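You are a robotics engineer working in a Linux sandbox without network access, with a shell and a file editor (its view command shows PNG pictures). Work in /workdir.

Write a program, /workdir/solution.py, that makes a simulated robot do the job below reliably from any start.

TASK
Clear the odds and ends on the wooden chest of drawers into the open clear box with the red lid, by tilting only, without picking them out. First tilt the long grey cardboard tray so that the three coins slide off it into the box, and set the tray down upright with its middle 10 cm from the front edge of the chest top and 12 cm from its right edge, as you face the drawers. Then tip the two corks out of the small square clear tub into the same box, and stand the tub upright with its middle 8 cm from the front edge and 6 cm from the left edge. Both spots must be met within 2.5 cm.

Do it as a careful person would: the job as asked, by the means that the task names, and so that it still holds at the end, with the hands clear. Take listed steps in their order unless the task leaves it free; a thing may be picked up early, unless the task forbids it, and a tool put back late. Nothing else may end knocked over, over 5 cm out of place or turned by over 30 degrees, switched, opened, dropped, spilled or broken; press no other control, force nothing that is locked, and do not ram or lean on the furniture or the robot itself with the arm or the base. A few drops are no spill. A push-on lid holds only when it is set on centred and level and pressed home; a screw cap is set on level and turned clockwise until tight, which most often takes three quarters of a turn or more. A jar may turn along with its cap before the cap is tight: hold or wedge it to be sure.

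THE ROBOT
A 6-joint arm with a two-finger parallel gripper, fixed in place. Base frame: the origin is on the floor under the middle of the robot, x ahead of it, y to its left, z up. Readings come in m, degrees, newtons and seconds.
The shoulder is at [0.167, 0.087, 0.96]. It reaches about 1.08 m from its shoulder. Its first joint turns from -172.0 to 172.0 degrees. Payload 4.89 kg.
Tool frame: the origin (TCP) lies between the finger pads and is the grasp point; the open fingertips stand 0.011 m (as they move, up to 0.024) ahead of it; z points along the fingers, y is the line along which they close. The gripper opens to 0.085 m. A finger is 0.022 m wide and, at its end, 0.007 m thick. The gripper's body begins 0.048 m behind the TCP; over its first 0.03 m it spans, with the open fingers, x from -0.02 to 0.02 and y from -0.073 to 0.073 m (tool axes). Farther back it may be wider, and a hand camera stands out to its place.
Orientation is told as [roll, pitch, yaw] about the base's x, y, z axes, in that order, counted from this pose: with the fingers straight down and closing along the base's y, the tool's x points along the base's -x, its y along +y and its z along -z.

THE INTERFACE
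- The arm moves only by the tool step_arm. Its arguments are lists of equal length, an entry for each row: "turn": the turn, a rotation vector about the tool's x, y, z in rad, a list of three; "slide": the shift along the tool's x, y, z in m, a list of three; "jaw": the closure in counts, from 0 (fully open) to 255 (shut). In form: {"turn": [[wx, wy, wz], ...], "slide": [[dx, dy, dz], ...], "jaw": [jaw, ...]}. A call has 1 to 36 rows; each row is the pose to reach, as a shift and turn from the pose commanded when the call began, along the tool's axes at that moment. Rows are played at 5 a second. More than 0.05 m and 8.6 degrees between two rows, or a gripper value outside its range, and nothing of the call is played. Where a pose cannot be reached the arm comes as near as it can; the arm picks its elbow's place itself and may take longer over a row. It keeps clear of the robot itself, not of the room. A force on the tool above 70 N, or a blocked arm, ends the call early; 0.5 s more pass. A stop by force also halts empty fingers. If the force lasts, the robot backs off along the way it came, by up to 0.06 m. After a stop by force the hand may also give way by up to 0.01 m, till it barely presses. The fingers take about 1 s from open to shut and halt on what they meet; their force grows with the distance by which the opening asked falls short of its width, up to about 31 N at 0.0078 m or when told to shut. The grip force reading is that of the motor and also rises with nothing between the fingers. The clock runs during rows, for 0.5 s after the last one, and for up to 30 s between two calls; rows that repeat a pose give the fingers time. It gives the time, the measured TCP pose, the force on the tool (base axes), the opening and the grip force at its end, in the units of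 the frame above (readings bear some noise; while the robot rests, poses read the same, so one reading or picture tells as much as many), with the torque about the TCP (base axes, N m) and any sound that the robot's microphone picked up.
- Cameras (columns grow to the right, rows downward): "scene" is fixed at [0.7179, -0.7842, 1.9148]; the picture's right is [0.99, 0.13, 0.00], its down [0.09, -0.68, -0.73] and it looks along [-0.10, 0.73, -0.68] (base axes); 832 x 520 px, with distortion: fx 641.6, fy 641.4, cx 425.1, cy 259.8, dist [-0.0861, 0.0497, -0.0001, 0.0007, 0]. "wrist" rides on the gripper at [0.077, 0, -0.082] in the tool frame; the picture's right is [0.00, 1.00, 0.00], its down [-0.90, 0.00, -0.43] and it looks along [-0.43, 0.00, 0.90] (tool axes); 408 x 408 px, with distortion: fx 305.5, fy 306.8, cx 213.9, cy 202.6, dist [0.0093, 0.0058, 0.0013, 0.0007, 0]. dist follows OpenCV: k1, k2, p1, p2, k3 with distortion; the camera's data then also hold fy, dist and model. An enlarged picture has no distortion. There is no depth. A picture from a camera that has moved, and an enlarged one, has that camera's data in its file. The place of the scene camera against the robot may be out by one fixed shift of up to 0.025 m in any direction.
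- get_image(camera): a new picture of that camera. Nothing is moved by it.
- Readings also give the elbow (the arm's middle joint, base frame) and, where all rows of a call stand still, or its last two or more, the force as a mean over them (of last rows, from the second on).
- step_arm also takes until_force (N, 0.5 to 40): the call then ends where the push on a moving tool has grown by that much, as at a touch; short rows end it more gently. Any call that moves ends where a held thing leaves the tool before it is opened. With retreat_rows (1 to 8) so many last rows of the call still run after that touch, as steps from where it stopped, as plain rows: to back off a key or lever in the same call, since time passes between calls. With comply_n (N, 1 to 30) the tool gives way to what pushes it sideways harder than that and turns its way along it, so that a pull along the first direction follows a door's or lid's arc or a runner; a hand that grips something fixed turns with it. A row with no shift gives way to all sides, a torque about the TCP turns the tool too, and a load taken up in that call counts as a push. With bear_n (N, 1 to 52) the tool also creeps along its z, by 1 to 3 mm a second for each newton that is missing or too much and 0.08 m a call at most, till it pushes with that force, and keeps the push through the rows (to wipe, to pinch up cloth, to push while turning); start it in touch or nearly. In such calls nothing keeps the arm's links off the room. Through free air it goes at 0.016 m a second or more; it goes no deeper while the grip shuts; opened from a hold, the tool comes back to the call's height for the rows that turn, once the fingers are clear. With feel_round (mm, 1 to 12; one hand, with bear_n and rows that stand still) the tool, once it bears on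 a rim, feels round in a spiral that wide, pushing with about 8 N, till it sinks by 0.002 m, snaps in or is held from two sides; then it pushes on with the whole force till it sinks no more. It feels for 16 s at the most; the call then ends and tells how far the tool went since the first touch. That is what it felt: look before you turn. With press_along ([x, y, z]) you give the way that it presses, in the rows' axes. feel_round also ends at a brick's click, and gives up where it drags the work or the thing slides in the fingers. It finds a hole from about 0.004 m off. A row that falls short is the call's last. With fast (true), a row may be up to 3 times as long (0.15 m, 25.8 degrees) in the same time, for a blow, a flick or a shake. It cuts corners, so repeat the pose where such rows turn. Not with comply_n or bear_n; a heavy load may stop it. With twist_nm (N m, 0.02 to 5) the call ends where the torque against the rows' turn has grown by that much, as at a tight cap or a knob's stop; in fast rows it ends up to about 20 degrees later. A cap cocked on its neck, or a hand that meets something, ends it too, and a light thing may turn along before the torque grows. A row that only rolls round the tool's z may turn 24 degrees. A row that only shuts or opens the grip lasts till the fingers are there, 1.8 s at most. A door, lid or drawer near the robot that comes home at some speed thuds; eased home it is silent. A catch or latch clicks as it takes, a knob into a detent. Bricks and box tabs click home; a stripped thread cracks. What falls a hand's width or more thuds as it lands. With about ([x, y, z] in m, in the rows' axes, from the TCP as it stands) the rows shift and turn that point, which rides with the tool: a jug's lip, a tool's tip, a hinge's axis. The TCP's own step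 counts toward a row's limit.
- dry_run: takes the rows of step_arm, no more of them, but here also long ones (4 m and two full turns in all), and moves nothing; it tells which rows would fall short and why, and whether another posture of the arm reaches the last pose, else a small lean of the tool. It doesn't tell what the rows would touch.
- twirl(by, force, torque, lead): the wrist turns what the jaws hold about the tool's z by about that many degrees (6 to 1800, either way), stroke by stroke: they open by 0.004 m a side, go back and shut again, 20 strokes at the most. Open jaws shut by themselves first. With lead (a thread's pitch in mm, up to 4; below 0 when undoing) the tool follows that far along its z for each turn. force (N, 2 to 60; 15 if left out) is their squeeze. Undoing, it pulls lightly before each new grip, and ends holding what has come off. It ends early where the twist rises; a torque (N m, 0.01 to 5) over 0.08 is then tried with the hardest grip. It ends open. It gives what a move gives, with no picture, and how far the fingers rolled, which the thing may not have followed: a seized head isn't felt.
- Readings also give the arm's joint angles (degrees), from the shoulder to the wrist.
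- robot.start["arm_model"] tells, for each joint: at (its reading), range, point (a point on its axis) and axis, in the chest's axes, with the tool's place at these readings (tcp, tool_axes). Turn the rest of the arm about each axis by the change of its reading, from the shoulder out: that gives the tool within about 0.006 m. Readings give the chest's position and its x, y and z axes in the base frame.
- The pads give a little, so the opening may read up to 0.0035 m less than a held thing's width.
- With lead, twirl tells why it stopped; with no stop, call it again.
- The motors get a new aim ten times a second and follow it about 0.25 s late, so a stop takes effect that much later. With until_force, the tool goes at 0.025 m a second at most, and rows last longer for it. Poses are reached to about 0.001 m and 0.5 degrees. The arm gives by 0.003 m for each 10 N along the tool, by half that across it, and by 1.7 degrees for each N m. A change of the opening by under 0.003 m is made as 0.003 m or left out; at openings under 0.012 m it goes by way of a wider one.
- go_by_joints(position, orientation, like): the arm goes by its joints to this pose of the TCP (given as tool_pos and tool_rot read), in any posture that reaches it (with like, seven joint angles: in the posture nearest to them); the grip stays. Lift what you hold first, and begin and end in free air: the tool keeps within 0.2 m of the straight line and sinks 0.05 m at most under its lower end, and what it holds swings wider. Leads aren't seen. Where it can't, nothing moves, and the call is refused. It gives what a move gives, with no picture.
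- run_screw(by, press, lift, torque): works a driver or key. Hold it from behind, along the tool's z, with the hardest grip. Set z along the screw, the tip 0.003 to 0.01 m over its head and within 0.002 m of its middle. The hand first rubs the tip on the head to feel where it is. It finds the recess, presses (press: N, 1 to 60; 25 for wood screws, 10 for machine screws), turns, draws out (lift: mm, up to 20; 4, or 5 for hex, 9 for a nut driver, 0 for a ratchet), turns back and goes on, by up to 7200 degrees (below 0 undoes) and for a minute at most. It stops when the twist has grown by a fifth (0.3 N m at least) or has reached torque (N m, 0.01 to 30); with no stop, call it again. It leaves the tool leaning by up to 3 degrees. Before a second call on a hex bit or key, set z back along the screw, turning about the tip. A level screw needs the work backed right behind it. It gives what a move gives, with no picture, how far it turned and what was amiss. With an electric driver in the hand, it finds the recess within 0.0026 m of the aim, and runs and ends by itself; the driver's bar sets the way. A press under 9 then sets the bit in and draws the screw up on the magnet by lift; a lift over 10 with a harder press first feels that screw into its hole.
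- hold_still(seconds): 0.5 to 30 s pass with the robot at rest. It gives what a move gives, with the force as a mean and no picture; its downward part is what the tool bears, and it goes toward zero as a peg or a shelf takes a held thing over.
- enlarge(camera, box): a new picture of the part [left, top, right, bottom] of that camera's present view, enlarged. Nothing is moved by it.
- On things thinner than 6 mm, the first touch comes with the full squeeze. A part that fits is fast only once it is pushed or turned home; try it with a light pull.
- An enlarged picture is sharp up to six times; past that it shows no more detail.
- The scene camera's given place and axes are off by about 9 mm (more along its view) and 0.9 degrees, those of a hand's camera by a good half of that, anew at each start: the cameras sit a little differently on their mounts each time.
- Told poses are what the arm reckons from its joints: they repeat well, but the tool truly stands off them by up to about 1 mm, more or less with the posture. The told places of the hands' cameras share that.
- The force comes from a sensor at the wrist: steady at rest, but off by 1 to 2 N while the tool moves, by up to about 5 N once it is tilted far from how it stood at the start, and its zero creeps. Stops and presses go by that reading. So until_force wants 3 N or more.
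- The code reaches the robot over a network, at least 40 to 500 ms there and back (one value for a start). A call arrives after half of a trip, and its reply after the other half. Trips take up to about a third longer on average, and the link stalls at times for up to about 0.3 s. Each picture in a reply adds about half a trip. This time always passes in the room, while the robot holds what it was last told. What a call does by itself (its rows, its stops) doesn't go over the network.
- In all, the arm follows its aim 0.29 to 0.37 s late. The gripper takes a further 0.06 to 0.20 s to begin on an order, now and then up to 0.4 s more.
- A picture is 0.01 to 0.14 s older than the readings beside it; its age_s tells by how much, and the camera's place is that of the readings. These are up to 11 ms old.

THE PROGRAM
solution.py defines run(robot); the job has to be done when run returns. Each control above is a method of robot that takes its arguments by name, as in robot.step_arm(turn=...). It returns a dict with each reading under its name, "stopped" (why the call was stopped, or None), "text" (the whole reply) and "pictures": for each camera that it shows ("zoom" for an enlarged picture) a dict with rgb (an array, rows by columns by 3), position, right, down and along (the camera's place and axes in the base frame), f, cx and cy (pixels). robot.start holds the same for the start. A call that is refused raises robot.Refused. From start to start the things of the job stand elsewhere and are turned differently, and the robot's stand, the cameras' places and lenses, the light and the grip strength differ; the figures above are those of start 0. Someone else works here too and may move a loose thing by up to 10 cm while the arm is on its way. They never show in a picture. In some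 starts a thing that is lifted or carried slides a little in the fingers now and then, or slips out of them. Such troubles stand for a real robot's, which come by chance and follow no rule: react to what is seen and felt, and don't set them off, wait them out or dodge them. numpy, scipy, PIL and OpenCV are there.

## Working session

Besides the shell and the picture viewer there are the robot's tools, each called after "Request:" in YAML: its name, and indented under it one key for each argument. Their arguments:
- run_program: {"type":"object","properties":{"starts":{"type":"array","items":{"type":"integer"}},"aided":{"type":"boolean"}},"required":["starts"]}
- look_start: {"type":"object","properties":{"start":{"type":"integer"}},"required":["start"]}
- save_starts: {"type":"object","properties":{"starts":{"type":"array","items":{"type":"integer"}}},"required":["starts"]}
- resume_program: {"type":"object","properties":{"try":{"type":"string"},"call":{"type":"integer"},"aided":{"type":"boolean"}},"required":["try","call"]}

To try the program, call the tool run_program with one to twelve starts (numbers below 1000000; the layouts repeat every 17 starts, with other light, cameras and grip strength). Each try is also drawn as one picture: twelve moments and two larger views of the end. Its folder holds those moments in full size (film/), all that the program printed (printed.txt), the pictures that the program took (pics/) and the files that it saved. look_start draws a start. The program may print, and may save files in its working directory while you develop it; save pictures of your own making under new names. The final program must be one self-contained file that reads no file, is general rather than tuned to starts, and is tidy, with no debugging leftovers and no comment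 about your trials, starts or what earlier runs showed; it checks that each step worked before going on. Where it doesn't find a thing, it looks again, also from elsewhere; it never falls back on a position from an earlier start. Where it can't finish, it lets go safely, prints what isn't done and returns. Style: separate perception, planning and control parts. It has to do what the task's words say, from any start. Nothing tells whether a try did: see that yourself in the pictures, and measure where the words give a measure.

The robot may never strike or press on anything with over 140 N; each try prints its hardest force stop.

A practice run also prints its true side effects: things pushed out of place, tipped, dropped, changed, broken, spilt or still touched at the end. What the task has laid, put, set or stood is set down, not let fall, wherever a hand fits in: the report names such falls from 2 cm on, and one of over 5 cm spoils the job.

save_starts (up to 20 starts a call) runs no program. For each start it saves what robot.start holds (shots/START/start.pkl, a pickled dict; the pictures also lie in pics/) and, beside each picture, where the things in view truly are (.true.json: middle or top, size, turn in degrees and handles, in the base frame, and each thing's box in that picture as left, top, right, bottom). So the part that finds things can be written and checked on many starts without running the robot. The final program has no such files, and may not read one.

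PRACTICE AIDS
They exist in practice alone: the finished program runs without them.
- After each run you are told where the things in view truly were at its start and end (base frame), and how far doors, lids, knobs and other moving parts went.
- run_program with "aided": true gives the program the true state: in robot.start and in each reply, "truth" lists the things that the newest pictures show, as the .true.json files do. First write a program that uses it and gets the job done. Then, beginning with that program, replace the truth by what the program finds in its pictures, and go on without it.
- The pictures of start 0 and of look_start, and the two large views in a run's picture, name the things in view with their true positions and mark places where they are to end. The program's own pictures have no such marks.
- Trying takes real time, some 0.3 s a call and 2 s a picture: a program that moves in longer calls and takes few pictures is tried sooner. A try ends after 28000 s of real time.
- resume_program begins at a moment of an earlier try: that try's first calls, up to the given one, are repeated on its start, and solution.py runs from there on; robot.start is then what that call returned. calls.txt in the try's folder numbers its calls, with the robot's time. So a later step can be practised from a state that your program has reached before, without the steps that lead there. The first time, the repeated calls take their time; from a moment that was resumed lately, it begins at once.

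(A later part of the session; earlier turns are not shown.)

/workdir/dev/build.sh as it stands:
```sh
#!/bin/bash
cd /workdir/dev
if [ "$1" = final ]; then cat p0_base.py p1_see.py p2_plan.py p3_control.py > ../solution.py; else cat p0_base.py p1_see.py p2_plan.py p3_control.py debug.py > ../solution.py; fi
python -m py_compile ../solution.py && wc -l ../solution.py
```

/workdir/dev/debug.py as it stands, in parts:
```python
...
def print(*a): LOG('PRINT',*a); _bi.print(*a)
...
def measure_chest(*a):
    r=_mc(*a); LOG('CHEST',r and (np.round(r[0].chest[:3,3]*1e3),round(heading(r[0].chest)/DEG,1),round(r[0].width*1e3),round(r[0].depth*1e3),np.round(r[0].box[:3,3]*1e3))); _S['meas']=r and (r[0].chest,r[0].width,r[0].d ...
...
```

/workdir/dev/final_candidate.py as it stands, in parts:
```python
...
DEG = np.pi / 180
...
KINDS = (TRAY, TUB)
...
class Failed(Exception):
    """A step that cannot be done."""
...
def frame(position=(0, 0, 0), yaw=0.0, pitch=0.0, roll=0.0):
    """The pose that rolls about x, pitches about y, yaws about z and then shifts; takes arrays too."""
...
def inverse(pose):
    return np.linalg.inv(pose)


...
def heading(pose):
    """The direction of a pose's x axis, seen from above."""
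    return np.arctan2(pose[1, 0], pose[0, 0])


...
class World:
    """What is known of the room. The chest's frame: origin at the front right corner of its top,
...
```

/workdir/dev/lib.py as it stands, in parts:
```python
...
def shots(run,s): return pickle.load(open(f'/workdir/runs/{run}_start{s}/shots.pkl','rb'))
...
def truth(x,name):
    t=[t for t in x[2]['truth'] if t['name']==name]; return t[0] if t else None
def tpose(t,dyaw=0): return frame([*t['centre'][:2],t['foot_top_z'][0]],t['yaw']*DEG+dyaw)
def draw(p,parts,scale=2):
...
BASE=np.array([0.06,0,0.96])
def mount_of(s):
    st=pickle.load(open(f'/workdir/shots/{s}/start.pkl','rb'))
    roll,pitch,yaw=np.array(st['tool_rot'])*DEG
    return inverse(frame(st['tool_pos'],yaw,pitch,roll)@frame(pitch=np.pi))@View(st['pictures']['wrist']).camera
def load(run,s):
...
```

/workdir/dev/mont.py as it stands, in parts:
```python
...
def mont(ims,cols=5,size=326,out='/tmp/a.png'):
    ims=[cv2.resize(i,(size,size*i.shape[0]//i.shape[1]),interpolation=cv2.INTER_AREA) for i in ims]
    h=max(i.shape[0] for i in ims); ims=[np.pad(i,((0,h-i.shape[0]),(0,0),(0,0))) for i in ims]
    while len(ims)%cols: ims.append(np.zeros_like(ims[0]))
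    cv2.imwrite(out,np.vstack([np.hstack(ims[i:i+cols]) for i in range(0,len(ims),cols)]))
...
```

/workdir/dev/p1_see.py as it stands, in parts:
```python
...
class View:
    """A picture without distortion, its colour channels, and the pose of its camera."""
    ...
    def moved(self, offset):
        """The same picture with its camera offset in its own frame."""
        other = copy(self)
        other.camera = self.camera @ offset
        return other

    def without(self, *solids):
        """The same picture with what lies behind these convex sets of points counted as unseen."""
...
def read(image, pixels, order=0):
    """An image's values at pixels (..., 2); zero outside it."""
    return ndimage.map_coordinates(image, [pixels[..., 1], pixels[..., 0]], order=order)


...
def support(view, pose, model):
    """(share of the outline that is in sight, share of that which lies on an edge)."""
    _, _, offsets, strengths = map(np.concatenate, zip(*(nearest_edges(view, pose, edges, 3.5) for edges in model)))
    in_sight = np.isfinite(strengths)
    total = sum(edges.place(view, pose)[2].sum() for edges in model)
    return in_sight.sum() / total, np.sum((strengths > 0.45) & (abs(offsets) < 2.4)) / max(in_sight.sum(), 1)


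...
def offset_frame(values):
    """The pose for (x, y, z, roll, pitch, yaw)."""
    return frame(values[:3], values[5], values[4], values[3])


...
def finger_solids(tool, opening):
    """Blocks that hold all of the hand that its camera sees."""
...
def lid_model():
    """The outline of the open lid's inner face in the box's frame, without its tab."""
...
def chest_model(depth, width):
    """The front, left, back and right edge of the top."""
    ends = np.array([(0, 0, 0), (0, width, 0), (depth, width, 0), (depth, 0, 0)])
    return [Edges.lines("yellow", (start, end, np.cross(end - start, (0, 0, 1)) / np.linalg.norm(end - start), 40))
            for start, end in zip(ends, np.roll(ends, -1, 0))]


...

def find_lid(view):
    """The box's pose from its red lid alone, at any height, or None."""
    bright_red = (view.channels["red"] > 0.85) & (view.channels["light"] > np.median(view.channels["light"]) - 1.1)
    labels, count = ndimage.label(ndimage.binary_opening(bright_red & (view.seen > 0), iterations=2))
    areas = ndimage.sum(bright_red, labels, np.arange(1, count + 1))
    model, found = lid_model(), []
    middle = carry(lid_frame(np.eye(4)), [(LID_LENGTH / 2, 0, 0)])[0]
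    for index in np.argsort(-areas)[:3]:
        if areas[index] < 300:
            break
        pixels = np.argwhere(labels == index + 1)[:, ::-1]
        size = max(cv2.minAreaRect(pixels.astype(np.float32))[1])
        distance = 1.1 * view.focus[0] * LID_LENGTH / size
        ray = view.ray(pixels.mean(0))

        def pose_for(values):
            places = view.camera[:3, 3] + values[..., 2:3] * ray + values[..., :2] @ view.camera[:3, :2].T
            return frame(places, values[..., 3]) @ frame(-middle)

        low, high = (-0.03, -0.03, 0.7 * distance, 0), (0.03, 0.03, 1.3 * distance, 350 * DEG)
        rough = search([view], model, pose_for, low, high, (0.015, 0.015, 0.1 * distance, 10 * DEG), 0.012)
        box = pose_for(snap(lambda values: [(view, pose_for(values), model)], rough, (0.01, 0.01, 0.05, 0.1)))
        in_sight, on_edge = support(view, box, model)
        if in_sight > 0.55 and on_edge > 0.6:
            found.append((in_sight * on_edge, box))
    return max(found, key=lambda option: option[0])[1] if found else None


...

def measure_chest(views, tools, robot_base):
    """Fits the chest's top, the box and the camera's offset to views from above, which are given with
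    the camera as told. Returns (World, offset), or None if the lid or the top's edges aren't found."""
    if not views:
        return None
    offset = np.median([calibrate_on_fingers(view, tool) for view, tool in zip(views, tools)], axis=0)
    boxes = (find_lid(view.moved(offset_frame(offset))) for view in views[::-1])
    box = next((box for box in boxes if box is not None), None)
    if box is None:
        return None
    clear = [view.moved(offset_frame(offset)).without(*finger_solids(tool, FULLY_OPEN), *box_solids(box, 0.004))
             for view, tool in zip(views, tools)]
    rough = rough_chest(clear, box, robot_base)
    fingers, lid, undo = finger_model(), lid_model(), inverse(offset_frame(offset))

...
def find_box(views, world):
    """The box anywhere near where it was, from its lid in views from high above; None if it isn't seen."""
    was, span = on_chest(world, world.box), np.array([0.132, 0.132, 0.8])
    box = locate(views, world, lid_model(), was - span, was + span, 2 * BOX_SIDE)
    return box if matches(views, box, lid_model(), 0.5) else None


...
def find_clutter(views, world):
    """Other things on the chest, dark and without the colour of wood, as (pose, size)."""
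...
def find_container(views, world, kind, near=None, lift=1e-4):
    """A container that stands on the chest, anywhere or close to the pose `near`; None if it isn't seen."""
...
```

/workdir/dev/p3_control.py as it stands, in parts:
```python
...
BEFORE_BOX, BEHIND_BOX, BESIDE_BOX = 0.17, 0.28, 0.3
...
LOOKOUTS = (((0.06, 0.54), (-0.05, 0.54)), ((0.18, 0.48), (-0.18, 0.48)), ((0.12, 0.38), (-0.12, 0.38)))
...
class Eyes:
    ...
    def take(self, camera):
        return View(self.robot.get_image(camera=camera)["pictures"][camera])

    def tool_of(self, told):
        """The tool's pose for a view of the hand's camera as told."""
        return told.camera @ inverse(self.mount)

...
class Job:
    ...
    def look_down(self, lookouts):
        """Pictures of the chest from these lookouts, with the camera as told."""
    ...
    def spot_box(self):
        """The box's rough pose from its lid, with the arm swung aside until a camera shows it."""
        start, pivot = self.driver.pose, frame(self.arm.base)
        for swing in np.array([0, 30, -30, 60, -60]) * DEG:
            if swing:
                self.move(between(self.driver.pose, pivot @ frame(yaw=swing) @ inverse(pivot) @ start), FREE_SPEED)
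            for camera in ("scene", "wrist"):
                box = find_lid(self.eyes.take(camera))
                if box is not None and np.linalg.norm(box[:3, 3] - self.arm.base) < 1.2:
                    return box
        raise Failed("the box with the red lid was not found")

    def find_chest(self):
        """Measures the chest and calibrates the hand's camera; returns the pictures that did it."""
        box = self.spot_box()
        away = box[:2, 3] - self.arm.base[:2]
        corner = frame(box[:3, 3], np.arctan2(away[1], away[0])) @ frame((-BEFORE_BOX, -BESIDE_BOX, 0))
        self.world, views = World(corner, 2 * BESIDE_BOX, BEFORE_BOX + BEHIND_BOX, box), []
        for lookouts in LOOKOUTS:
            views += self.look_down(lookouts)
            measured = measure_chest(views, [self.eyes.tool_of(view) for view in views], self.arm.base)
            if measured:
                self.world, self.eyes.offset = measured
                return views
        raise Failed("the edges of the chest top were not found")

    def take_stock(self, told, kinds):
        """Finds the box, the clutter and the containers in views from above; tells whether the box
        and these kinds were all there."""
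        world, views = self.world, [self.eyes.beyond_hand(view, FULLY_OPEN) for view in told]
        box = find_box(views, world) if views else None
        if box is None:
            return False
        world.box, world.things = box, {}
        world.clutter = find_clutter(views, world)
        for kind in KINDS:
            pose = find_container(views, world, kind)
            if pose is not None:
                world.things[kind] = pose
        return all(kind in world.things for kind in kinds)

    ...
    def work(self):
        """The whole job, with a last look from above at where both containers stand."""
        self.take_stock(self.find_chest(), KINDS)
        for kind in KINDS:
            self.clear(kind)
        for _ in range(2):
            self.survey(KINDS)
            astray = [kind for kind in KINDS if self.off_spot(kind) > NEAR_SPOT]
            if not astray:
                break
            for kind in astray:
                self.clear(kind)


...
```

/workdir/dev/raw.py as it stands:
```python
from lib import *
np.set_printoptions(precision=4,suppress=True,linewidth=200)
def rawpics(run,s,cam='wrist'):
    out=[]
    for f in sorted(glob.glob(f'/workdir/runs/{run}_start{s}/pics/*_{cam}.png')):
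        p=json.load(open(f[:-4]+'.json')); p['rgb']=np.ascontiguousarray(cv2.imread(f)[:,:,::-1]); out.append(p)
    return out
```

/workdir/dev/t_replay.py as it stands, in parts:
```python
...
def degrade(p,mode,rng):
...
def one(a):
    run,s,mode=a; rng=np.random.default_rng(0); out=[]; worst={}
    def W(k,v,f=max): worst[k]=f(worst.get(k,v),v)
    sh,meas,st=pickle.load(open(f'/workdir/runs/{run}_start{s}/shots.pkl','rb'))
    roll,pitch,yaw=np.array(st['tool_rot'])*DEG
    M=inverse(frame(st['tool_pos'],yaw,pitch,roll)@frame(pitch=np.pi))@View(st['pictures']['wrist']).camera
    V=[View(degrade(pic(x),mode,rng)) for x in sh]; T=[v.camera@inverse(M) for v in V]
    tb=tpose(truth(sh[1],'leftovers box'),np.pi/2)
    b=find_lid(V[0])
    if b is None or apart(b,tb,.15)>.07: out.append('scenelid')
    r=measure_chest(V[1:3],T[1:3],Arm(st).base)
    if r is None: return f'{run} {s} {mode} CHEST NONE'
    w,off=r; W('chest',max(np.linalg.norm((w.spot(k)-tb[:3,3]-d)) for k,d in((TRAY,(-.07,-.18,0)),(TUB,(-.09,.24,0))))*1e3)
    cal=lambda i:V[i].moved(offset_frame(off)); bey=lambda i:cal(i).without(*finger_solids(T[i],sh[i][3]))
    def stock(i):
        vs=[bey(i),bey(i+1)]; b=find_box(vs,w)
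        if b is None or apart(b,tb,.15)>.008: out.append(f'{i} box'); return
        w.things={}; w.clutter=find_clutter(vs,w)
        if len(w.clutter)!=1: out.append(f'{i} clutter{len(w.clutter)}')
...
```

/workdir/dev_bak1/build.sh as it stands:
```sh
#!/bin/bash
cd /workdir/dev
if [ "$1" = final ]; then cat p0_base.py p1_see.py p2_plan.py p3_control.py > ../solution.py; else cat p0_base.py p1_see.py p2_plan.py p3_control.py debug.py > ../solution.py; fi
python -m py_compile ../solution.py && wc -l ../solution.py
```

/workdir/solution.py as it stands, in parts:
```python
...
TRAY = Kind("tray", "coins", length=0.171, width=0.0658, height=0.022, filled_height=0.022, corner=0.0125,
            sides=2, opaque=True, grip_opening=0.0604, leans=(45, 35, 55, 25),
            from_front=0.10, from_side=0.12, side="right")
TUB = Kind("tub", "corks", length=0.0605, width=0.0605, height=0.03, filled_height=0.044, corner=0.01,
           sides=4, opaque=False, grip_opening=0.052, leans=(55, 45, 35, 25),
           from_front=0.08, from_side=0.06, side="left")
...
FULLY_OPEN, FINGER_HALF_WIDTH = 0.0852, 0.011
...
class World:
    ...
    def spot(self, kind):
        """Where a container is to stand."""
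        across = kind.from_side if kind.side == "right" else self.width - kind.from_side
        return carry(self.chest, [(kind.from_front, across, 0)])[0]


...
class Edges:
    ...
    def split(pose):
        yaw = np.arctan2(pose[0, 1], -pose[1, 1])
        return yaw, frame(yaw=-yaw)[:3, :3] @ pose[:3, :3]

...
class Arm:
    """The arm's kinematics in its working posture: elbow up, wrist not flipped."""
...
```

```bash
cd /workdir/dev; python - <<'E'
s=open('p3_control.py').read()
a=s.index('    def find_chest'); b=s.index('    def take_stock')
new='''    def find_chest(self):
        """Measures the chest and calibrates the hand's camera, from more and more lookouts until
        the containers are found on it."""
        box = self.spot_box()
        away = box[:2, 3] - self.arm.base[:2]
        corner = frame(box[:3, 3], np.arctan2(away[1], away[0])) @ frame((-BEFORE_BOX, -BESIDE_BOX, 0))
        self.world = guess = World(corner, 2 * BESIDE_BOX, BEFORE_BOX + BEHIND_BOX, box)
        views = []
        for lookouts in LOOKOUTS:
            views += self.look_down(lookouts)
            measured = measure_chest(views, [self.eyes.tool_of(view) for view in views], self.arm.base)
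            if measured:
                self.world, self.eyes.offset = measured
                if self.take_stock(views, KINDS):
                    return
        if self.world is guess:
            raise Failed("the edges of the chest top were not found")

'''
s=s[:a]+new+s[b:]
s=s.replace("        self.take_stock(self.find_chest(), KINDS)\n","        self.find_chest()\n")
open('p3_control.py','w').write(s)
E
./build.sh final; cat debug.py | head -60; OMP_NUM_THREADS=1 python t_chest.py 016,013 blur,dark,warm,cold,pale,noise > /tmp/chest.txt; awk '{ if ($6<0.41 || $6>0.44 || $8<0.59 || $8>0.61 || $13<0.41 || $13>0.44) print }' /tmp/chest.txt; wc -l /tmp/chest.txt
```

```text
1384 ../solution.py

# ---------------- development wrapper
import pickle as _pk, builtins as _bi, time as _time
_LF=open('log.txt','w')
def LOG(*a): _bi.print(*a,file=_LF,flush=True)
_S={'shots':[],'truth':[],'clock':0,'last':{}}
_NM={'tray':'egg tray','tub':'small tub'}
def print(*a): LOG('PRINT',*a); _bi.print(*a)
def _tr(n):
    t=[t for t in _S['truth'] if t['name']==n]; return t[0] if t else None
class _Proxy:
    def __init__(s,r): s.r=r; s.start=r.start; s.Refused=r.Refused; s.rd=r.start
    def step_arm(s,**k):
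        r=s.r.step_arm(**k); s.rd=r; _S['clock']=r['clock']
        LOG('  step %.1f'%r['clock'],len(k['jaw']),'jaw',k['jaw'][0],r['tool_pos'],r['tool_rot'],'op',r['opening'],r['grasp_force'],'F',r['wrist_force'],('STOP '+r['stopped'][:110]) if r['stopped'] else '',('HEARD '+str(r['heard'])) if 'heard' in r else '')
        return r
    def get_image(s,**k):
        r=s.r.get_image(**k); _S['truth']=r.get('truth',[])
        import sys; f=sys._getframe(2); tag=f.f_code.co_name+'/'+f.f_back.f_code.co_name
        _S['shots'].append((tag,tool_pose(s.rd),r,s.rd['opening']))
        LOG('  pic',len(_S['shots'])-1,tag,[(t['name'][:4],t['centre']) for t in _S['truth'] if t['name'] in('coin','cork')] and '')
        for t in _S['truth']:
            if t['name'] in('leftovers box','battery charger'):
                if t['name'] in _S['last'] and np.linalg.norm(np.subtract(_S['last'][t['name']],t['centre']))>0.002: LOG('MOVED',t)
                _S['last'][t['name']]=t['centre']
        return r
def _err(kind,p):
    t=_tr(_NM[kind.name])
    if p is None: return 'NONE'
    return '%s h%.1f t%.1f'%(np.round(p[:3,3]*1e3).astype(int),heading(p)/DEG,np.arccos(min(p[2,2],1))/DEG)+('' if t is None else ' err %s truetilt %s'%(np.round((carry(p,[(0,0,kind.height/2)])[0]-t['centre'])*1e3,1),t['tilt']))
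_fc,_fh,_hl,_rb,_mc=find_container,find_in_hand,holds_load,recheck_box,measure_chest
def find_container(views,world,kind,near=None,lift=1e-4):
    p=_fc(views,world,kind,near,lift); LOG('CONT',kind.name,_err(kind,p)); return p
def find_in_hand(view,tool,kind,was):
    p=_fh(view,tool,kind,was)
    d=None if p is None else p@inverse(was)
    LOG('HAND',kind.name,_err(kind,None if p is None else tool@p),'' if p is None else 'slide %s turn %.1f apart %.1f'%(np.round((tool[:3,:3]@d[:3,3])*1e3,1),Rotation.from_matrix(d[:3,:3]).as_rotvec()[1]/DEG,apart(p,was,kind.length)*1e3)); return p
def holds_load(view,kind,pose):
    r=_hl(view,kind,pose); LOG('LOAD',kind.name,r); return r
def recheck_box(view,world):
    b=_rb(view,world)
    if b is not world.box: LOG('BOX',None if b is None else (np.round(b[:3,3]*1e3),heading(b)/DEG),_tr('leftovers box'))
    return b
def measure_chest(*a):
    r=_mc(*a); LOG('CHEST',r and (np.round(r[0].chest[:3,3]*1e3),round(heading(r[0].chest)/DEG,1),round(r[0].width*1e3),round(r[0].depth*1e3),np.round(r[0].box[:3,3]*1e3))); _S['meas']=r and (r[0].chest,r[0].width,r[0].depth,r[0].box,r[1]); return r
_run=run
def run(robot):
    try: _run(_Proxy(robot))
    finally: _pk.dump((_S['shots'],_S.get('meas'),{k:v for k,v in robot.start.items()}),open('shots.pkl','wb'))
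016 101 blur new d 0.430 w 0.600 yaw 0.0 | old d 0.430 w 0.600 yaw 0.0 t 1.1 1.0
016 102 blur new d 0.430 w 0.600 yaw -0.3 | old d 0.430 w 0.600 yaw -0.3 t 1.2 1.3
016 103 blur new d 0.425 w 0.605 yaw 0.6 | old d 0.425 w 0.605 yaw 0.6 t 1.1 1.0
016 104 blur new d 0.430 w 0.600 yaw -0.1 | old d 0.430 w 0.600 yaw -0.1 t 1.2 1.2
016 105 blur new d 0.430 w 0.600 yaw -0.4 | old d 0.425 w 0.600 yaw -0.4 t 1.1 1.0
016 106 blur new d 0.425 w 0.605 yaw 0.6 | old d 0.425 w 0.605 yaw 0.6 t 1.3 1.2
016 107 blur new d 0.425 w 0.600 yaw 0.2 | old d 0.215 w 0.600 yaw 0.2 t 1.0 0.7
016 108 blur new d 0.425 w 0.600 yaw -0.3 | old d 0.425 w 0.600 yaw -0.3 t 1.2 1.2
016 109 blur new d 0.425 w 0.605 yaw 0.8 | old d 0.425 w 0.605 yaw 0.8 t 0.8 0.7
016 110 blur new d 0.430 w 0.600 yaw -0.1 | old d 0.430 w 0.600 yaw -0.1 t 0.8 0.7
016 111 blur new d 0.430 w 0.595 yaw -0.3 | old d 0.430 w 0.595 yaw -0.3 t 1.2 1.1
016 112 blur new d 0.430 w 0.605 yaw 0.7 | old d 0.425 w 0.605 yaw 0.7 t 0.7 0.7
013 29 blur new d 0.425 w 0.600 yaw -0.8 | old d 0.425 w 0.600 yaw -0.8 t 1.2 1.1
013 30 blur new d 0.425 w 0.600 yaw 0.0 | old d 0.425 w 0.600 yaw 0.0 t 0.8 0.8
013 31 blur new d 0.425 w 0.600 yaw 0.1 | old d 0.425 w 0.600 yaw 0.1 t 0.8 0.7
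013 32 blur new d 0.425 w 0.600 yaw -0.0 | old d 0.425 w 0.600 yaw -0.0 t 1.2 1.1
013 33 blur new d 0.425 w 0.595 yaw -0.0 | old d 0.425 w 0.595 yaw -0.0 t 0.8 0.7
013 34 blur new d 0.430 w 0.600 yaw -0.0 | old d 0.430 w 0.600 yaw -0.0 t 1.2 1.2
013 35 blur new d 0.425 w 0.605 yaw 0.6 | old d 0.425 w 0.605 yaw 0.6 t 0.8 0.7
013 36 blur new d 0.430 w 0.595 yaw 0.1 | old d 0.425 w 0.595 yaw 0.1 t 0.7 0.7
013 37 blur new d 0.430 w 0.595 yaw -0.2 | old d 0.430 w 0.595 yaw -0.2 t 1.2 1.1
013 38 blur new d 0.430 w 0.600 yaw -0.7 | old d 0.430 w 0.600 yaw -0.7 t 1.2 1.1
013 39 blur new d 0.430 w 0.600 yaw 0.1 | old d 0.430 w 0.600 yaw 0.1 t 1.2 1.2
013 40 blur new d 0.430 w 0.595 yaw -0.1 | old d 0.425 w 0.595 yaw -0.1 t 1.2 1.1
016 101 dark new d 0.430 w 0.600 yaw 0.1 | old d 0.430 w 0.600 yaw 0.1 t 1.3 1.2
016 102 dark new d 0.425 w 0.600 yaw -0.2 | old d 0.425 w 0.600 yaw -0.2 t 1.2 1.1
016 103 dark new d 0.425 w 0.600 yaw -0.8 | old d 0.425 w 0.600 yaw -0.8 t 1.2 1.2
016 104 dark new d 0.425 w 0.600 yaw -0.0 | old d 0.425 w 0.600 yaw -0.0 t 1.2 1.2
016 105 dark new d 0.430 w 0.600 yaw -0.4 | old d 0.430 w 0.600 yaw -0.4 t 1.2 1.2
016 106 dark new d 0.425 w 0.600 yaw -0.7 | old d 0.425 w 0.600 yaw -0.7 t 0.7 0.8
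016 107 dark new d 0.425 w 0.600 yaw 0.3 | old d 0.215 w 0.600 yaw 0.3 t 1.2 1.2
016 108 dark new d 0.425 w 0.600 yaw -0.2 | old d 0.425 w 0.600 yaw -0.2 t 0.7 0.7
016 109 dark new d 0.425 w 0.605 yaw 0.8 | old d 0.425 w 0.605 yaw 0.8 t 0.8 0.8
016 110 dark new d 0.430 w 0.600 yaw -0.1 | old d 0.430 w 0.600 yaw -0.1 t 1.3 1.2
016 111 dark new d 0.425 w 0.600 yaw -0.2 | old d 0.425 w 0.600 yaw -0.2 t 0.8 1.1
016 112 dark new d 0.430 w 0.600 yaw 0.7 | old d 0.430 w 0.600 yaw 0.7 t 1.3 1.2
013 29 dark new d 0.425 w 0.600 yaw -0.7 | old d 0.425 w 0.600 yaw -0.7 t 1.2 1.1
013 30 dark new d 0.425 w 0.595 yaw 0.1 | old d 0.425 w 0.595 yaw 0.1 t 1.2 1.2
013 31 dark new d 0.425 w 0.600 yaw 0.1 | old d 0.425 w 0.600 yaw 0.1 t 1.3 1.0
013 32 dark new d 0.425 w 0.600 yaw 0.1 | old d 0.425 w 0.600 yaw 0.1 t 0.8 0.7
013 33 dark new d 0.430 w 0.595 yaw 0.0 | old d 0.425 w 0.595 yaw 0.0 t 1.2 1.2
013 34 dark new d 0.425 w 0.600 yaw -0.1 | old d 0.425 w 0.600 yaw -0.1 t 0.8 0.8
013 35 dark new d 0.425 w 0.600 yaw 0.7 | old d 0.425 w 0.600 yaw 0.7 t 1.2 1.2
013 36 dark new d 0.425 w 0.595 yaw 0.2 | old d 0.425 w 0.595 yaw 0.2 t 0.9 0.8
013 37 dark new d 0.430 w 0.595 yaw -0.1 | old d 0.430 w 0.595 yaw -0.1 t 1.2 1.2
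013 38 dark new d 0.425 w 0.600 yaw -0.7 | old d 0.425 w 0.600 yaw -0.7 t 0.8 0.8
013 39 dark new d 0.430 w 0.600 yaw 0.2 | old d 0.425 w 0.600 yaw 0.2 t 0.8 0.7
013 40 dark new d 0.425 w 0.600 yaw 0.0 | old d 0.420 w 0.600 yaw 0.0 t 1.2 1.1
016 101 warm new d 0.430 w 0.600 yaw 0.1 | old d 0.430 w 0.600 yaw 0.1 t 0.7 0.7
016 102 warm new d 0.425 w 0.605 yaw -0.2 | old d 0.425 w 0.605 yaw -0.2 t 1.0 1.0
016 103 warm new d 0.425 w 0.600 yaw -0.8 | old d 0.425 w 0.600 yaw -0.8 t 0.8 0.7
016 104 warm new d 0.425 w 0.600 yaw -0.1 | old d 0.425 w 0.600 yaw -0.1 t 1.4 1.1
016 105 warm new d 0.430 w 0.600 yaw -0.4 | old d 0.430 w 0.600 yaw -0.4 t 1.2 1.0
016 106 warm new d 0.425 w 0.595 yaw -0.8 | old d 0.425 w 0.595 yaw -0.8 t 0.7 0.7
016 107 warm new d 0.425 w 0.600 yaw 0.3 | old d 0.215 w 0.600 yaw 0.3 t 1.0 1.0
016 108 warm new d 0.425 w 0.600 yaw -0.2 | old d 0.425 w 0.600 yaw -0.2 t 0.9 0.8
016 109 warm new d 0.425 w 0.605 yaw 0.8 | old d 0.425 w 0.605 yaw 0.8 t 0.8 0.7
016 110 warm new d 0.430 w 0.600 yaw -0.1 | old d 0.430 w 0.600 yaw -0.1 t 0.9 0.7
016 111 warm new d 0.425 w 0.600 yaw -0.2 | old d 0.425 w 0.600 yaw -0.2 t 0.7 0.7
016 112 warm new d 0.430 w 0.600 yaw 0.7 | old d 0.430 w 0.600 yaw 0.7 t 0.9 0.7
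013 29 warm new d 0.425 w 0.600 yaw -0.7 | old d 0.425 w 0.600 yaw -0.7 t 0.8 0.7
013 30 warm new d 0.430 w 0.600 yaw 0.1 | old d 0.425 w 0.600 yaw 0.1 t 0.8 0.7
013 31 warm new d 0.425 w 0.600 yaw 0.1 | old d 0.425 w 0.600 yaw 0.1 t 0.7 0.7
013 32 warm new d 0.425 w 0.600 yaw 0.1 | old d 0.425 w 0.600 yaw 0.1 t 0.8 0.7
013 33 warm new d 0.430 w 0.595 yaw 0.0 | old d 0.430 w 0.595 yaw 0.0 t 0.8 0.7
013 34 warm new d 0.425 w 0.595 yaw -0.1 | old d 0.425 w 0.595 yaw -0.1 t 0.7 1.0
013 35 warm new d 0.425 w 0.600 yaw 0.7 | old d 0.425 w 0.600 yaw 0.7 t 0.8 0.7
013 36 warm new d 0.425 w 0.600 yaw 0.2 | old d 0.425 w 0.600 yaw 0.2 t 1.1 1.1
013 37 warm new d 0.430 w 0.595 yaw -0.1 | old d 0.430 w 0.595 yaw -0.1 t 0.8 0.8
013 38 warm new d 0.425 w 0.600 yaw -0.7 | old d 0.425 w 0.600 yaw -0.7 t 0.8 0.7
013 39 warm new d 0.425 w 0.600 yaw 0.1 | old d 0.425 w 0.600 yaw 0.1 t 1.1 1.0
013 40 warm new d 0.420 w 0.600 yaw 0.0 | old d 0.420 w 0.600 yaw 0.0 t 0.8 0.8
016 101 cold new d 0.430 w 0.600 yaw 0.1 | old d 0.430 w 0.600 yaw 0.1 t 1.1 1.0
016 102 cold new d 0.425 w 0.600 yaw -0.2 | old d 0.425 w 0.600 yaw -0.2 t 0.8 0.7
016 103 cold new d 0.425 w 0.600 yaw -0.8 | old d 0.425 w 0.600 yaw -0.8 t 1.0 0.9
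016 104 cold new d 0.430 w 0.600 yaw -0.1 | old d 0.430 w 0.600 yaw -0.1 t 0.9 0.8
016 105 cold new d 0.430 w 0.595 yaw -0.4 | old d 0.430 w 0.595 yaw -0.4 t 1.0 0.9
016 106 cold new d 0.425 w 0.595 yaw -0.8 | old d 0.425 w 0.595 yaw -0.8 t 0.7 0.7
016 107 cold new d 0.425 w 0.600 yaw 0.3 | old d 0.215 w 0.600 yaw 0.3 t 0.7 0.8
016 108 cold new d 0.425 w 0.600 yaw -0.2 | old d 0.425 w 0.600 yaw -0.2 t 1.0 0.9
016 109 cold new d 0.425 w 0.605 yaw 0.8 | old d 0.425 w 0.605 yaw 0.8 t 0.8 0.7
016 110 cold new d 0.430 w 0.595 yaw -0.1 | old d 0.430 w 0.595 yaw -0.1 t 1.0 0.9
016 111 cold new d 0.425 w 0.600 yaw -0.3 | old d 0.425 w 0.600 yaw -0.3 t 0.8 0.7
016 112 cold new d 0.430 w 0.600 yaw 0.7 | old d 0.430 w 0.600 yaw 0.7 t 1.0 0.7
013 29 cold new d 0.425 w 0.600 yaw -0.7 | old d 0.425 w 0.600 yaw -0.7 t 0.7 0.7
013 30 cold new d 0.430 w 0.595 yaw 0.1 | old d 0.430 w 0.595 yaw 0.1 t 0.8 0.7
013 31 cold new d 0.425 w 0.600 yaw 0.1 | old d 0.425 w 0.600 yaw 0.1 t 0.7 0.7
013 32 cold new d 0.425 w 0.600 yaw 0.1 | old d 0.425 w 0.600 yaw 0.1 t 0.8 0.8
013 33 cold new d 0.430 w 0.595 yaw 0.0 | old d 0.430 w 0.595 yaw 0.0 t 0.8 0.7
013 34 cold new d 0.425 w 0.595 yaw -0.1 | old d 0.425 w 0.595 yaw -0.1 t 0.8 0.7
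013 35 cold new d 0.425 w 0.600 yaw 0.7 | old d 0.425 w 0.600 yaw 0.7 t 0.7 0.7
013 36 cold new d 0.425 w 0.600 yaw 0.2 | old d 0.425 w 0.600 yaw 0.2 t 0.7 0.7
013 37 cold new d 0.400 w 0.970 yaw -0.6 | old d 0.400 w 0.970 yaw -0.6 t 0.7 0.7
013 38 cold new d 0.425 w 0.595 yaw -0.7 | old d 0.425 w 0.595 yaw -0.7 t 0.8 0.7
013 39 cold new d 0.425 w 0.600 yaw 0.1 | old d 0.425 w 0.600 yaw 0.1 t 0.7 0.7
013 40 cold new d 0.420 w 0.600 yaw 0.0 | old d 0.420 w 0.600 yaw 0.0 t 0.7 0.7
016 101 pale new d 0.425 w 0.600 yaw 0.1 | old d 0.425 w 0.600 yaw 0.1 t 0.7 0.7
016 102 pale new d 0.425 w 0.600 yaw -0.2 | old d 0.425 w 0.600 yaw -0.2 t 0.7 0.7
016 103 pale new d 0.425 w 0.600 yaw -0.8 | old d 0.425 w 0.600 yaw -0.8 t 0.8 0.7
016 104 pale new d 0.425 w 0.600 yaw -0.1 | old d 0.425 w 0.600 yaw -0.1 t 0.7 0.7
016 105 pale new d 0.430 w 0.600 yaw -0.4 | old d 0.430 w 0.600 yaw -0.4 t 0.7 0.8
016 106 pale new d 0.425 w 0.600 yaw -0.8 | old d 0.425 w 0.600 yaw -0.8 t 0.7 0.8
016 107 pale new d 0.425 w 0.600 yaw 0.3 | old d 0.425 w 0.600 yaw 0.3 t 0.9 0.9
016 108 pale new d 0.425 w 0.600 yaw -0.3 | old d 0.425 w 0.600 yaw -0.3 t 0.9 0.8
016 109 pale new d 0.425 w 0.600 yaw 0.8 | old d 0.425 w 0.600 yaw 0.8 t 0.9 0.9
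016 110 pale new d 0.430 w 0.605 yaw -0.1 | old d 0.430 w 0.605 yaw -0.1 t 0.8 0.7
016 111 pale new d 0.425 w 0.600 yaw -0.3 | old d 0.425 w 0.600 yaw -0.3 t 0.8 0.7
016 112 pale new d 0.430 w 0.600 yaw -0.8 | old d 0.430 w 0.600 yaw -0.8 t 0.7 0.7
013 29 pale new d 0.425 w 0.600 yaw -0.7 | old d 0.425 w 0.600 yaw -0.7 t 0.8 0.7
013 30 pale new d 0.425 w 0.600 yaw 0.1 | old d 0.425 w 0.600 yaw 0.1 t 0.7 0.7
013 31 pale new d 0.425 w 0.600 yaw 0.1 | old d 0.425 w 0.600 yaw 0.1 t 0.8 0.7
013 32 pale new d 0.425 w 0.600 yaw 0.0 | old d 0.425 w 0.600 yaw 0.0 t 1.0 0.8
013 33 pale new d 0.430 w 0.600 yaw 0.0 | old d 0.430 w 0.600 yaw 0.0 t 0.7 0.6
013 34 pale new d 0.425 w 0.600 yaw -0.1 | old d 0.425 w 0.600 yaw -0.1 t 0.8 0.7
013 35 pale new d 0.425 w 0.600 yaw 0.7 | old d 0.425 w 0.600 yaw 0.7 t 0.7 0.8
013 36 pale new d 0.425 w 0.600 yaw 0.1 | old d 0.425 w 0.600 yaw 0.1 t 0.7 0.7
013 37 pale new d 0.425 w 0.595 yaw -0.1 | old d 0.425 w 0.595 yaw -0.1 t 0.7 0.7
013 38 pale new d 0.425 w 0.600 yaw -0.7 | old d 0.425 w 0.600 yaw -0.7 t 0.8 0.6
013 39 pale new d 0.430 w 0.600 yaw 0.1 | old d 0.430 w 0.600 yaw 0.1 t 0.7 0.7
013 40 pale new d 0.425 w 0.600 yaw 0.0 | old d 0.425 w 0.600 yaw 0.0 t 0.7 0.7
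016 101 noise new d 0.430 w 0.600 yaw 0.1 | old d 0.430 w 0.600 yaw 0.1 t 0.7 0.6
016 102 noise new d 0.430 w 0.600 yaw 0.1 | old d 0.430 w 0.600 yaw 0.1 t 0.7 0.6
016 103 noise new d 0.425 w 0.600 yaw -0.8 | old d 0.425 w 0.600 yaw -0.8 t 0.7 0.6
016 104 noise new d 0.430 w 0.600 yaw -0.1 | old d 0.430 w 0.600 yaw -0.1 t 0.7 0.7
016 105 noise new d 0.430 w 0.600 yaw -0.4 | old d 0.430 w 0.600 yaw -0.4 t 0.7 0.7
016 106 noise new d 0.425 w 0.595 yaw -0.8 | old d 0.425 w 0.595 yaw -0.8 t 0.9 0.8
016 107 noise new d 0.425 w 0.600 yaw 0.3 | old d 0.215 w 0.600 yaw 0.3 t 0.8 0.8
016 108 noise new d 0.425 w 0.600 yaw -0.2 | old d 0.425 w 0.600 yaw -0.2 t 0.7 0.7
016 109 noise new d 0.425 w 0.605 yaw 0.8 | old d 0.425 w 0.605 yaw 0.8 t 0.6 0.7
016 110 noise new d 0.430 w 0.595 yaw -0.1 | old d 0.430 w 0.595 yaw -0.1 t 0.9 0.6
016 111 noise new d 0.425 w 0.600 yaw -0.2 | old d 0.425 w 0.600 yaw -0.2 t 0.7 0.6
016 112 noise new d 0.430 w 0.600 yaw 0.7 | old d 0.430 w 0.600 yaw 0.7 t 0.7 0.8
013 29 noise new d 0.425 w 0.600 yaw -0.8 | old d 0.425 w 0.600 yaw -0.8 t 1.1 1.2
013 30 noise new d 0.430 w 0.595 yaw 0.1 | old d 0.425 w 0.595 yaw 0.1 t 0.8 0.8
013 31 noise new d 0.425 w 0.600 yaw 0.1 | old d 0.425 w 0.600 yaw 0.1 t 1.2 1.1
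013 32 noise new d 0.425 w 0.600 yaw 0.1 | old d 0.425 w 0.600 yaw 0.1 t 0.8 0.8
013 33 noise new d 0.430 w 0.595 yaw 0.0 | old d 0.430 w 0.595 yaw 0.0 t 0.8 0.8
013 34 noise new d 0.425 w 0.595 yaw -0.1 | old d 0.425 w 0.595 yaw -0.1 t 1.2 1.2
013 35 noise new d 0.425 w 0.600 yaw 0.7 | old d 0.425 w 0.600 yaw 0.7 t 0.8 0.8
013 36 noise new d 0.425 w 0.595 yaw 0.2 | old d 0.425 w 0.595 yaw 0.2 t 1.1 1.0
013 37 noise new d 0.430 w 0.595 yaw -0.1 | old d 0.430 w 0.595 yaw -0.1 t 0.8 0.8
013 38 noise new d 0.425 w 0.600 yaw -0.7 | old d 0.425 w 0.600 yaw -0.7 t 1.1 1.0
013 39 noise new d 0.430 w 0.600 yaw 0.1 | old d 0.425 w 0.600 yaw 0.1 t 0.8 0.7
013 40 noise new d 0.420 w 0.600 yaw 0.0 | old d 0.420 w 0.600 yaw 0.0 t 0.7 0.7
144 /tmp/chest.txt
```

```bash
cd /workdir/dev; cat > t37.py <<'E'
from raw import *
from t_replay import degrade
rng=np.random.default_rng(0)
P=[degrade(p,'cold',rng) for p in rawpics('013',37)[1:3]]; M=mount_of(107)
V=[View(p) for p in P]; T=[v.camera@inverse(M) for v in V]
r=measure_chest(V,T,BASE); print(r and (r[0].chest[:3,3],r[0].width,r[0].depth))
ims=[]
for p,v in zip(P,V):
    ims.append(draw(p,[(v.moved(offset_frame(r[1])),r[0].chest,chest_model(r[0].depth,r[0].width))] if r else []))
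    ims.append(cv2.cvtColor(np.clip((v.channels['yellow']+.3)*250,0,255).astype(np.uint8),cv2.COLOR_GRAY2BGR))
mont(ims,4,400)
E
OMP_NUM_THREADS=1 python t37.py
```

```text
(array([ 1.2, -0.1,  0.3]), np.float64(0.9696686361965206), np.float64(0.3912681815222009))
```

View /tmp/a.png

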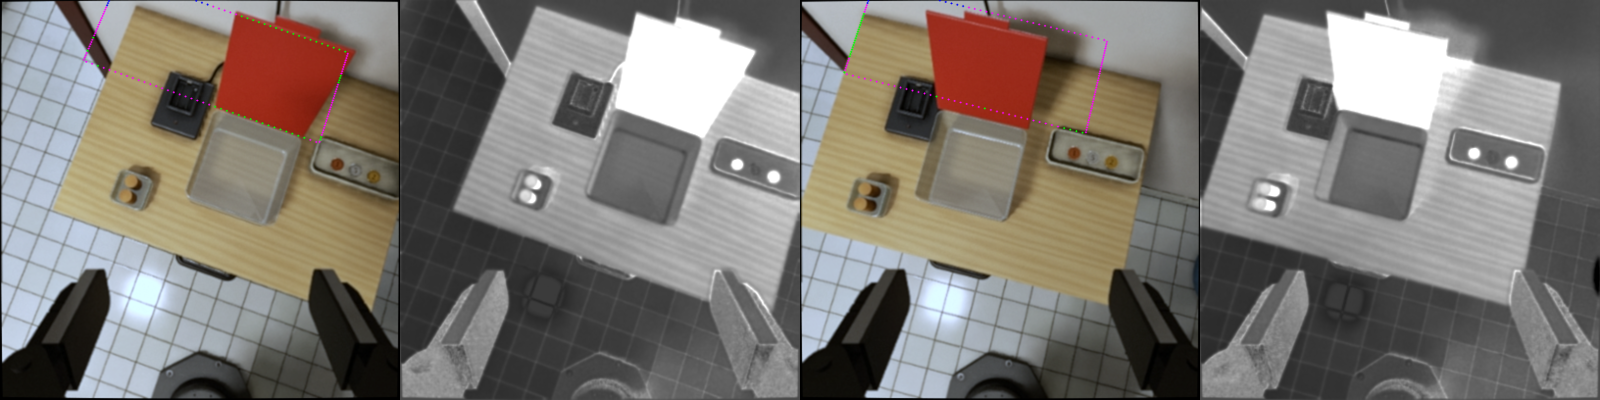

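```bash
cd /workdir/dev; cat > t37b.py <<'E'
from raw import *
from t_replay import degrade
rng=np.random.default_rng(0)
P=[degrade(p,'cold',rng) for p in rawpics('013',37)[1:3]]
ims=[]
for p in P:
    view=View(p); b=find_lid(view); print(None if b is None else (b[:3,3].round(3).tolist(),heading(b)/DEG,support(view,b,lid_model())))
    m=(view.channels["red"] > 0.85) & (view.channels["light"] > np.median(view.channels["light"]) - 1.1)
    ims+=[draw(p,[(view,b,lid_model())]),cv2.cvtColor(m.astype(np.uint8)*255,cv2.COLOR_GRAY2BGR)]
mont(ims,4,400)
E
OMP_NUM_THREADS=1 python t37b.py
```

```text
([0.844, 0.209, 0.871], np.float64(0.1807512890680956), (np.float64(1.0), np.float64(0.9791666666666666)))
([0.844, 0.21, 0.872], np.float64(-0.1706658877704745), (np.float64(1.0), np.float64(0.9166666666666666)))
```

View /tmp/a.png

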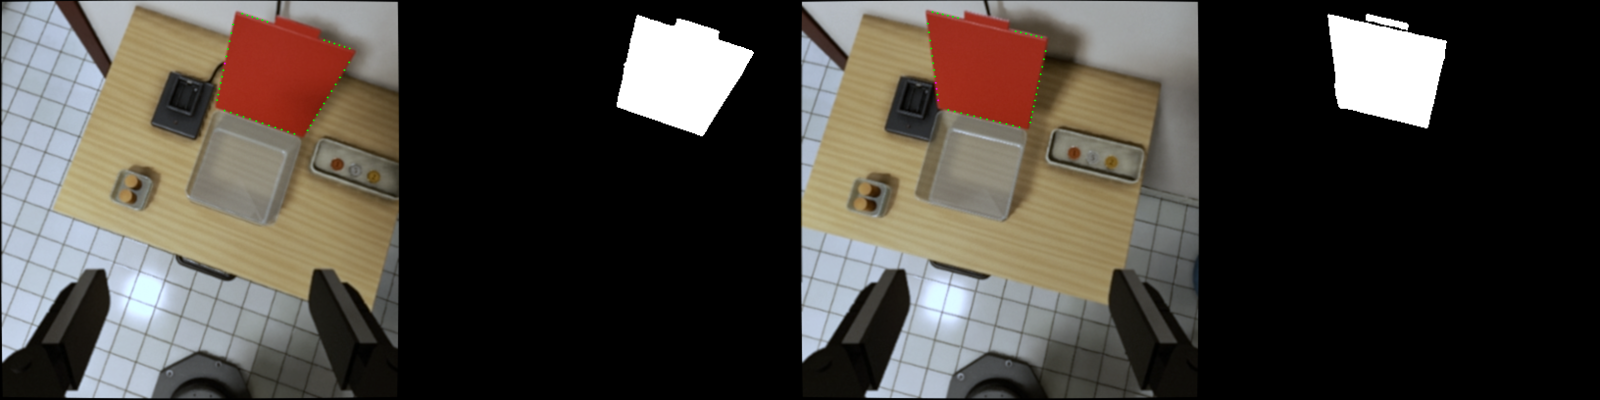

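```bash
cd /workdir/dev; python - <<'E'
s=open('p1_see.py').read()
s=s.replace('''def find_lid(view):
    """The box's pose from its red lid alone, at any height, or None."""''','''def find_lid(view, place, within):
    """The box's pose from its red lid alone, at any height but within a distance of a place; or None."""''')
s=s.replace("        if in_sight > 0.55 and on_edge > 0.6:\n            found.append","        if in_sight > 0.55 and on_edge > 0.6 and np.linalg.norm(box[:3, 3] - place) < within:\n            found.append")
s=s.replace('''def measure_chest(views, tools, robot_base):
    """Fits the chest's top, the box and the camera's offset to views from above, which are given with
    the camera as told. Returns (World, offset), or None if the lid or the top's edges aren't found."""''','''def measure_chest(views, tools, robot_base, rough_box):
    """Fits the chest's top, the box and the camera's offset to views from above, which are given with
    the camera as told. Returns (World, offset), or None if the lid or the top's edges aren't found."""''')
s=s.replace("    boxes = (find_lid(view.moved(offset_frame(offset))) for view in views[::-1])","    boxes = (find_lid(view.moved(offset_frame(offset)), rough_box[:3, 3], 0.22) for view in views[::-1])")
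open('p1_see.py','w').write(s)
s=open('p3_control.py').read()
s=s.replace('''                box = find_lid(self.eyes.take(camera))
                if box is not None and np.linalg.norm(box[:3, 3] - self.arm.base) < 1.2:
''','''                box = find_lid(self.eyes.take(camera), self.arm.base, 1.2)
                if box is not None:
''')
s=s.replace("for view in views], self.arm.base)","for view in views], self.arm.base, box)")
open('p3_control.py','w').write(s)
s=open('t_replay.py').read()
s=s.replace("b=find_lid(V[0])","b=find_lid(V[0],BASE,1.2)").replace("Arm(st).base)","Arm(st).base,tb)")
open('t_replay.py','w').write(s)
E
./build.sh final; grep -n "find_lid\|measure_chest" ../solution.py
cat > t_chest2.py <<'E'
from raw import *
import multiprocessing as mp, os, re
from t_replay import degrade
M0=mount_of(107)
BOX={0:(0.85,0.21),1:(0.8,0.21),2:(0.8,0.16)}
def one(a):
    run,s,mode=a; rng=np.random.default_rng(0)
    V=[View(degrade(p,mode,rng)) for p in rawpics(run,s)[1:3]]; T=[v.camera@inverse(M0) for v in V]
    tb=np.array([*BOX[int(s)%3],0.885])
    b=find_lid(View(degrade(rawpics(run,s,'scene')[-1],mode,rng)),BASE,1.2)
    e0=-1 if b is None else np.linalg.norm(b[:3,3]-tb)*1e3
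    r=measure_chest(V,T,BASE,frame(tb) if b is None else b)
    if r is None: return (run,s,mode,e0,999,0,'nochest')
    w,off=r; e=max(np.linalg.norm(w.spot(k)-tb-d) for k,d in((TRAY,(-.07,-.18,0)),(TUB,(-.09,.24,0))))*1e3
    vs=[v.moved(offset_frame(off)).without(*finger_solids(t,FULLY_OPEN)) for v,t in zip(V,T)]; note=''
    if find_box(vs,w) is None: note+='nobox '
    w.clutter=find_clutter(vs,w)
    if len(w.clutter)!=1: note+=f'clutter{len(w.clutter)} '
    for k,d in((TRAY,(.08,-.2,0)),(TUB,(-.09,.17,0))):
        p=find_container(vs,w,k)
        if p is None or np.linalg.norm(p[:3,3]-tb-d)>.012: note+=k.name+('None ' if p is None else 'Off ')
        else: w.things[k]=p
    return (run,s,mode,e0,e,w.depth,note)
if __name__=='__main__':
    runs=[re.findall(r'(\d+)_start(\d+)',d)[0] for r in sys.argv[1].split(',') for d in sorted(glob.glob(f'/workdir/runs/{r}_start*'))]
    with mp.Pool(2) as pool:
        for m in sys.argv[2].split(','):
            R=pool.map(one,[(r,s,m) for r,s in runs])
            print(m,len(R),'scene max %.0f spot max %.1f depth %.3f..%.3f'%(max(r[3] for r in R),max(r[4] for r in R),min(r[5] for r in R),max(r[5] for r in R)),[(r[1],round(r[3]),round(r[4]),r[6]) for r in R if r[3]<0 or r[3]>90 or r[4]>9 or r[6]],flush=True)
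E
OMP_NUM_THREADS=1 timeout 570 python t_chest2.py 013,016 none,cold,warm
```

```text
1384 ../solution.py
444:def find_lid(view, place, within):
494:def measure_chest(views, tools, robot_base, rough_box):
500:    boxes = (find_lid(view.moved(offset_frame(offset)), rough_box[:3, 3], 0.22) for view in views[::-1])
1161:                box = find_lid(self.eyes.take(camera), self.arm.base, 1.2)
1176:            measured = measure_chest(views, [self.eyes.tool_of(view) for view in views], self.arm.base, box)
none 24 scene max 103 spot max 71.2 depth 0.425..0.430 [('29', 53, 49, 'trayOff tubOff '), ('30', 57, 70, 'trayOff tubOff '), ('31', 65, 51, 'trayOff tubOff '), ('33', 80, 69, 'trayOff tubOff '), ('34', 57, 52, 'trayOff tubOff '), ('35', 11, 50, 'trayOff tubOff '), ('36', 85, 71, 'trayOff tubOff '), ('37', 42, 49, 'trayOff tubOff '), ('38', 57, 50, 'trayOff tubOff '), ('39', 103, 69, 'trayOff tubOff '), ('40', 33, 51, 'trayOff tubOff ')]
cold 24 scene max 105 spot max 71.3 depth 0.425..0.430 [('29', 52, 49, 'trayOff tubOff '), ('30', 57, 70, 'trayOff tubOff '), ('31', 65, 51, 'trayOff tubOff '), ('33', 79, 69, 'trayOff tubOff '), ('34', 57, 52, 'trayOff tubOff '), ('35', 11, 50, 'trayOff tubOff '), ('36', 85, 71, 'trayOff tubOff '), ('37', 42, 49, 'trayOff tubOff '), ('38', 57, 50, 'trayOff tubOff '), ('39', 105, 69, 'trayOff tubOff '), ('40', 39, 51, 'trayOff tubOff ')]
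warm 24 scene max 104 spot max 71.2 depth 0.425..0.430 [('29', 52, 49, 'trayOff tubOff '), ('30', 57, 70, 'trayOff tubOff '), ('31', 65, 51, 'trayOff tubOff '), ('33', 79, 69, 'trayOff tubOff '), ('34', 57, 52, 'trayOff tubOff '), ('35', 11, 50, 'trayOff tubOff '), ('36', 86, 71, 'trayOff tubOff '), ('37', 42, 49, 'trayOff tubOff '), ('38', 57, 50, 'trayOff tubOff '), ('39', 104, 69, 'trayOff tubOff '), ('40', 33, 51, 'trayOff tubOff ')]
```

```bash
cd /workdir/dev; python - <<'E'
s=open('t_chest2.py').read()
s=s.replace("tb=np.array([*BOX[int(s)%3],0.885])","f=f'/workdir/runs/{run}_start{s}/shots.pkl'\n    tb=tpose(truth(pickle.load(open(f,'rb'))[0][1],'leftovers box'))[:3,3] if os.path.exists(f) else np.array([*BOX[int(s)%3],0.885])")
open('t_chest2.py','w').write(s)
E
OMP_NUM_THREADS=1 python t_chest2.py 011,012,013,016 none,cold,warm,dark,blur,pale,bright,noise
```

```text
none 46 scene max 56 spot max 5.6 depth 0.425..0.430 []
cold 46 scene max 50 spot max 5.7 depth 0.425..0.430 []
warm 46 scene max 49 spot max 5.4 depth 0.425..0.430 []
Still running in the background as job /tmp/bash_jobs.1000/e750d90172e8 (pid 5188).
```

```bash
cat /tmp/bash_jobs.1000/e750d90172e8/stdout /tmp/bash_jobs.1000/e750d90172e8/stderr; ls /tmp/bash_jobs.1000/e750d90172e8; pgrep -fa t_chest2
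```

```text
none 46 scene max 56 spot max 5.6 depth 0.425..0.430 []
cold 46 scene max 50 spot max 5.7 depth 0.425..0.430 []
warm 46 scene max 49 spot max 5.4 depth 0.425..0.430 []
dark 46 scene max 54 spot max 5.2 depth 0.425..0.428 []
blur 46 scene max 52 spot max 6.4 depth 0.425..0.429 []
pale 46 scene max 40 spot max 5.3 depth 0.425..0.429 [('12', -1, 3, ''), ('16', -1, 3, ''), ('20', -1, 5, ''), ('21', -1, 5, ''), ('22', -1, 3, ''), ('28', -1, 3, ''), ('29', -1, 4, ''), ('30', -1, 3, ''), ('31', -1, 2, ''), ('32', -1, 3, ''), ('36', -1, 2, ''), ('38', -1, 1, ''), ('39', -1, 5, ''), ('101', -1, 5, ''), ('105', -1, 3, ''), ('106', -1, 3, ''), ('108', -1, 4, '')]
bright 46 scene max 54 spot max 5.7 depth 0.424..0.430 []
noise 46 scene max 60 spot max 6.2 depth 0.425..0.428 []
pid
rc
stderr
stdout
waiter
```

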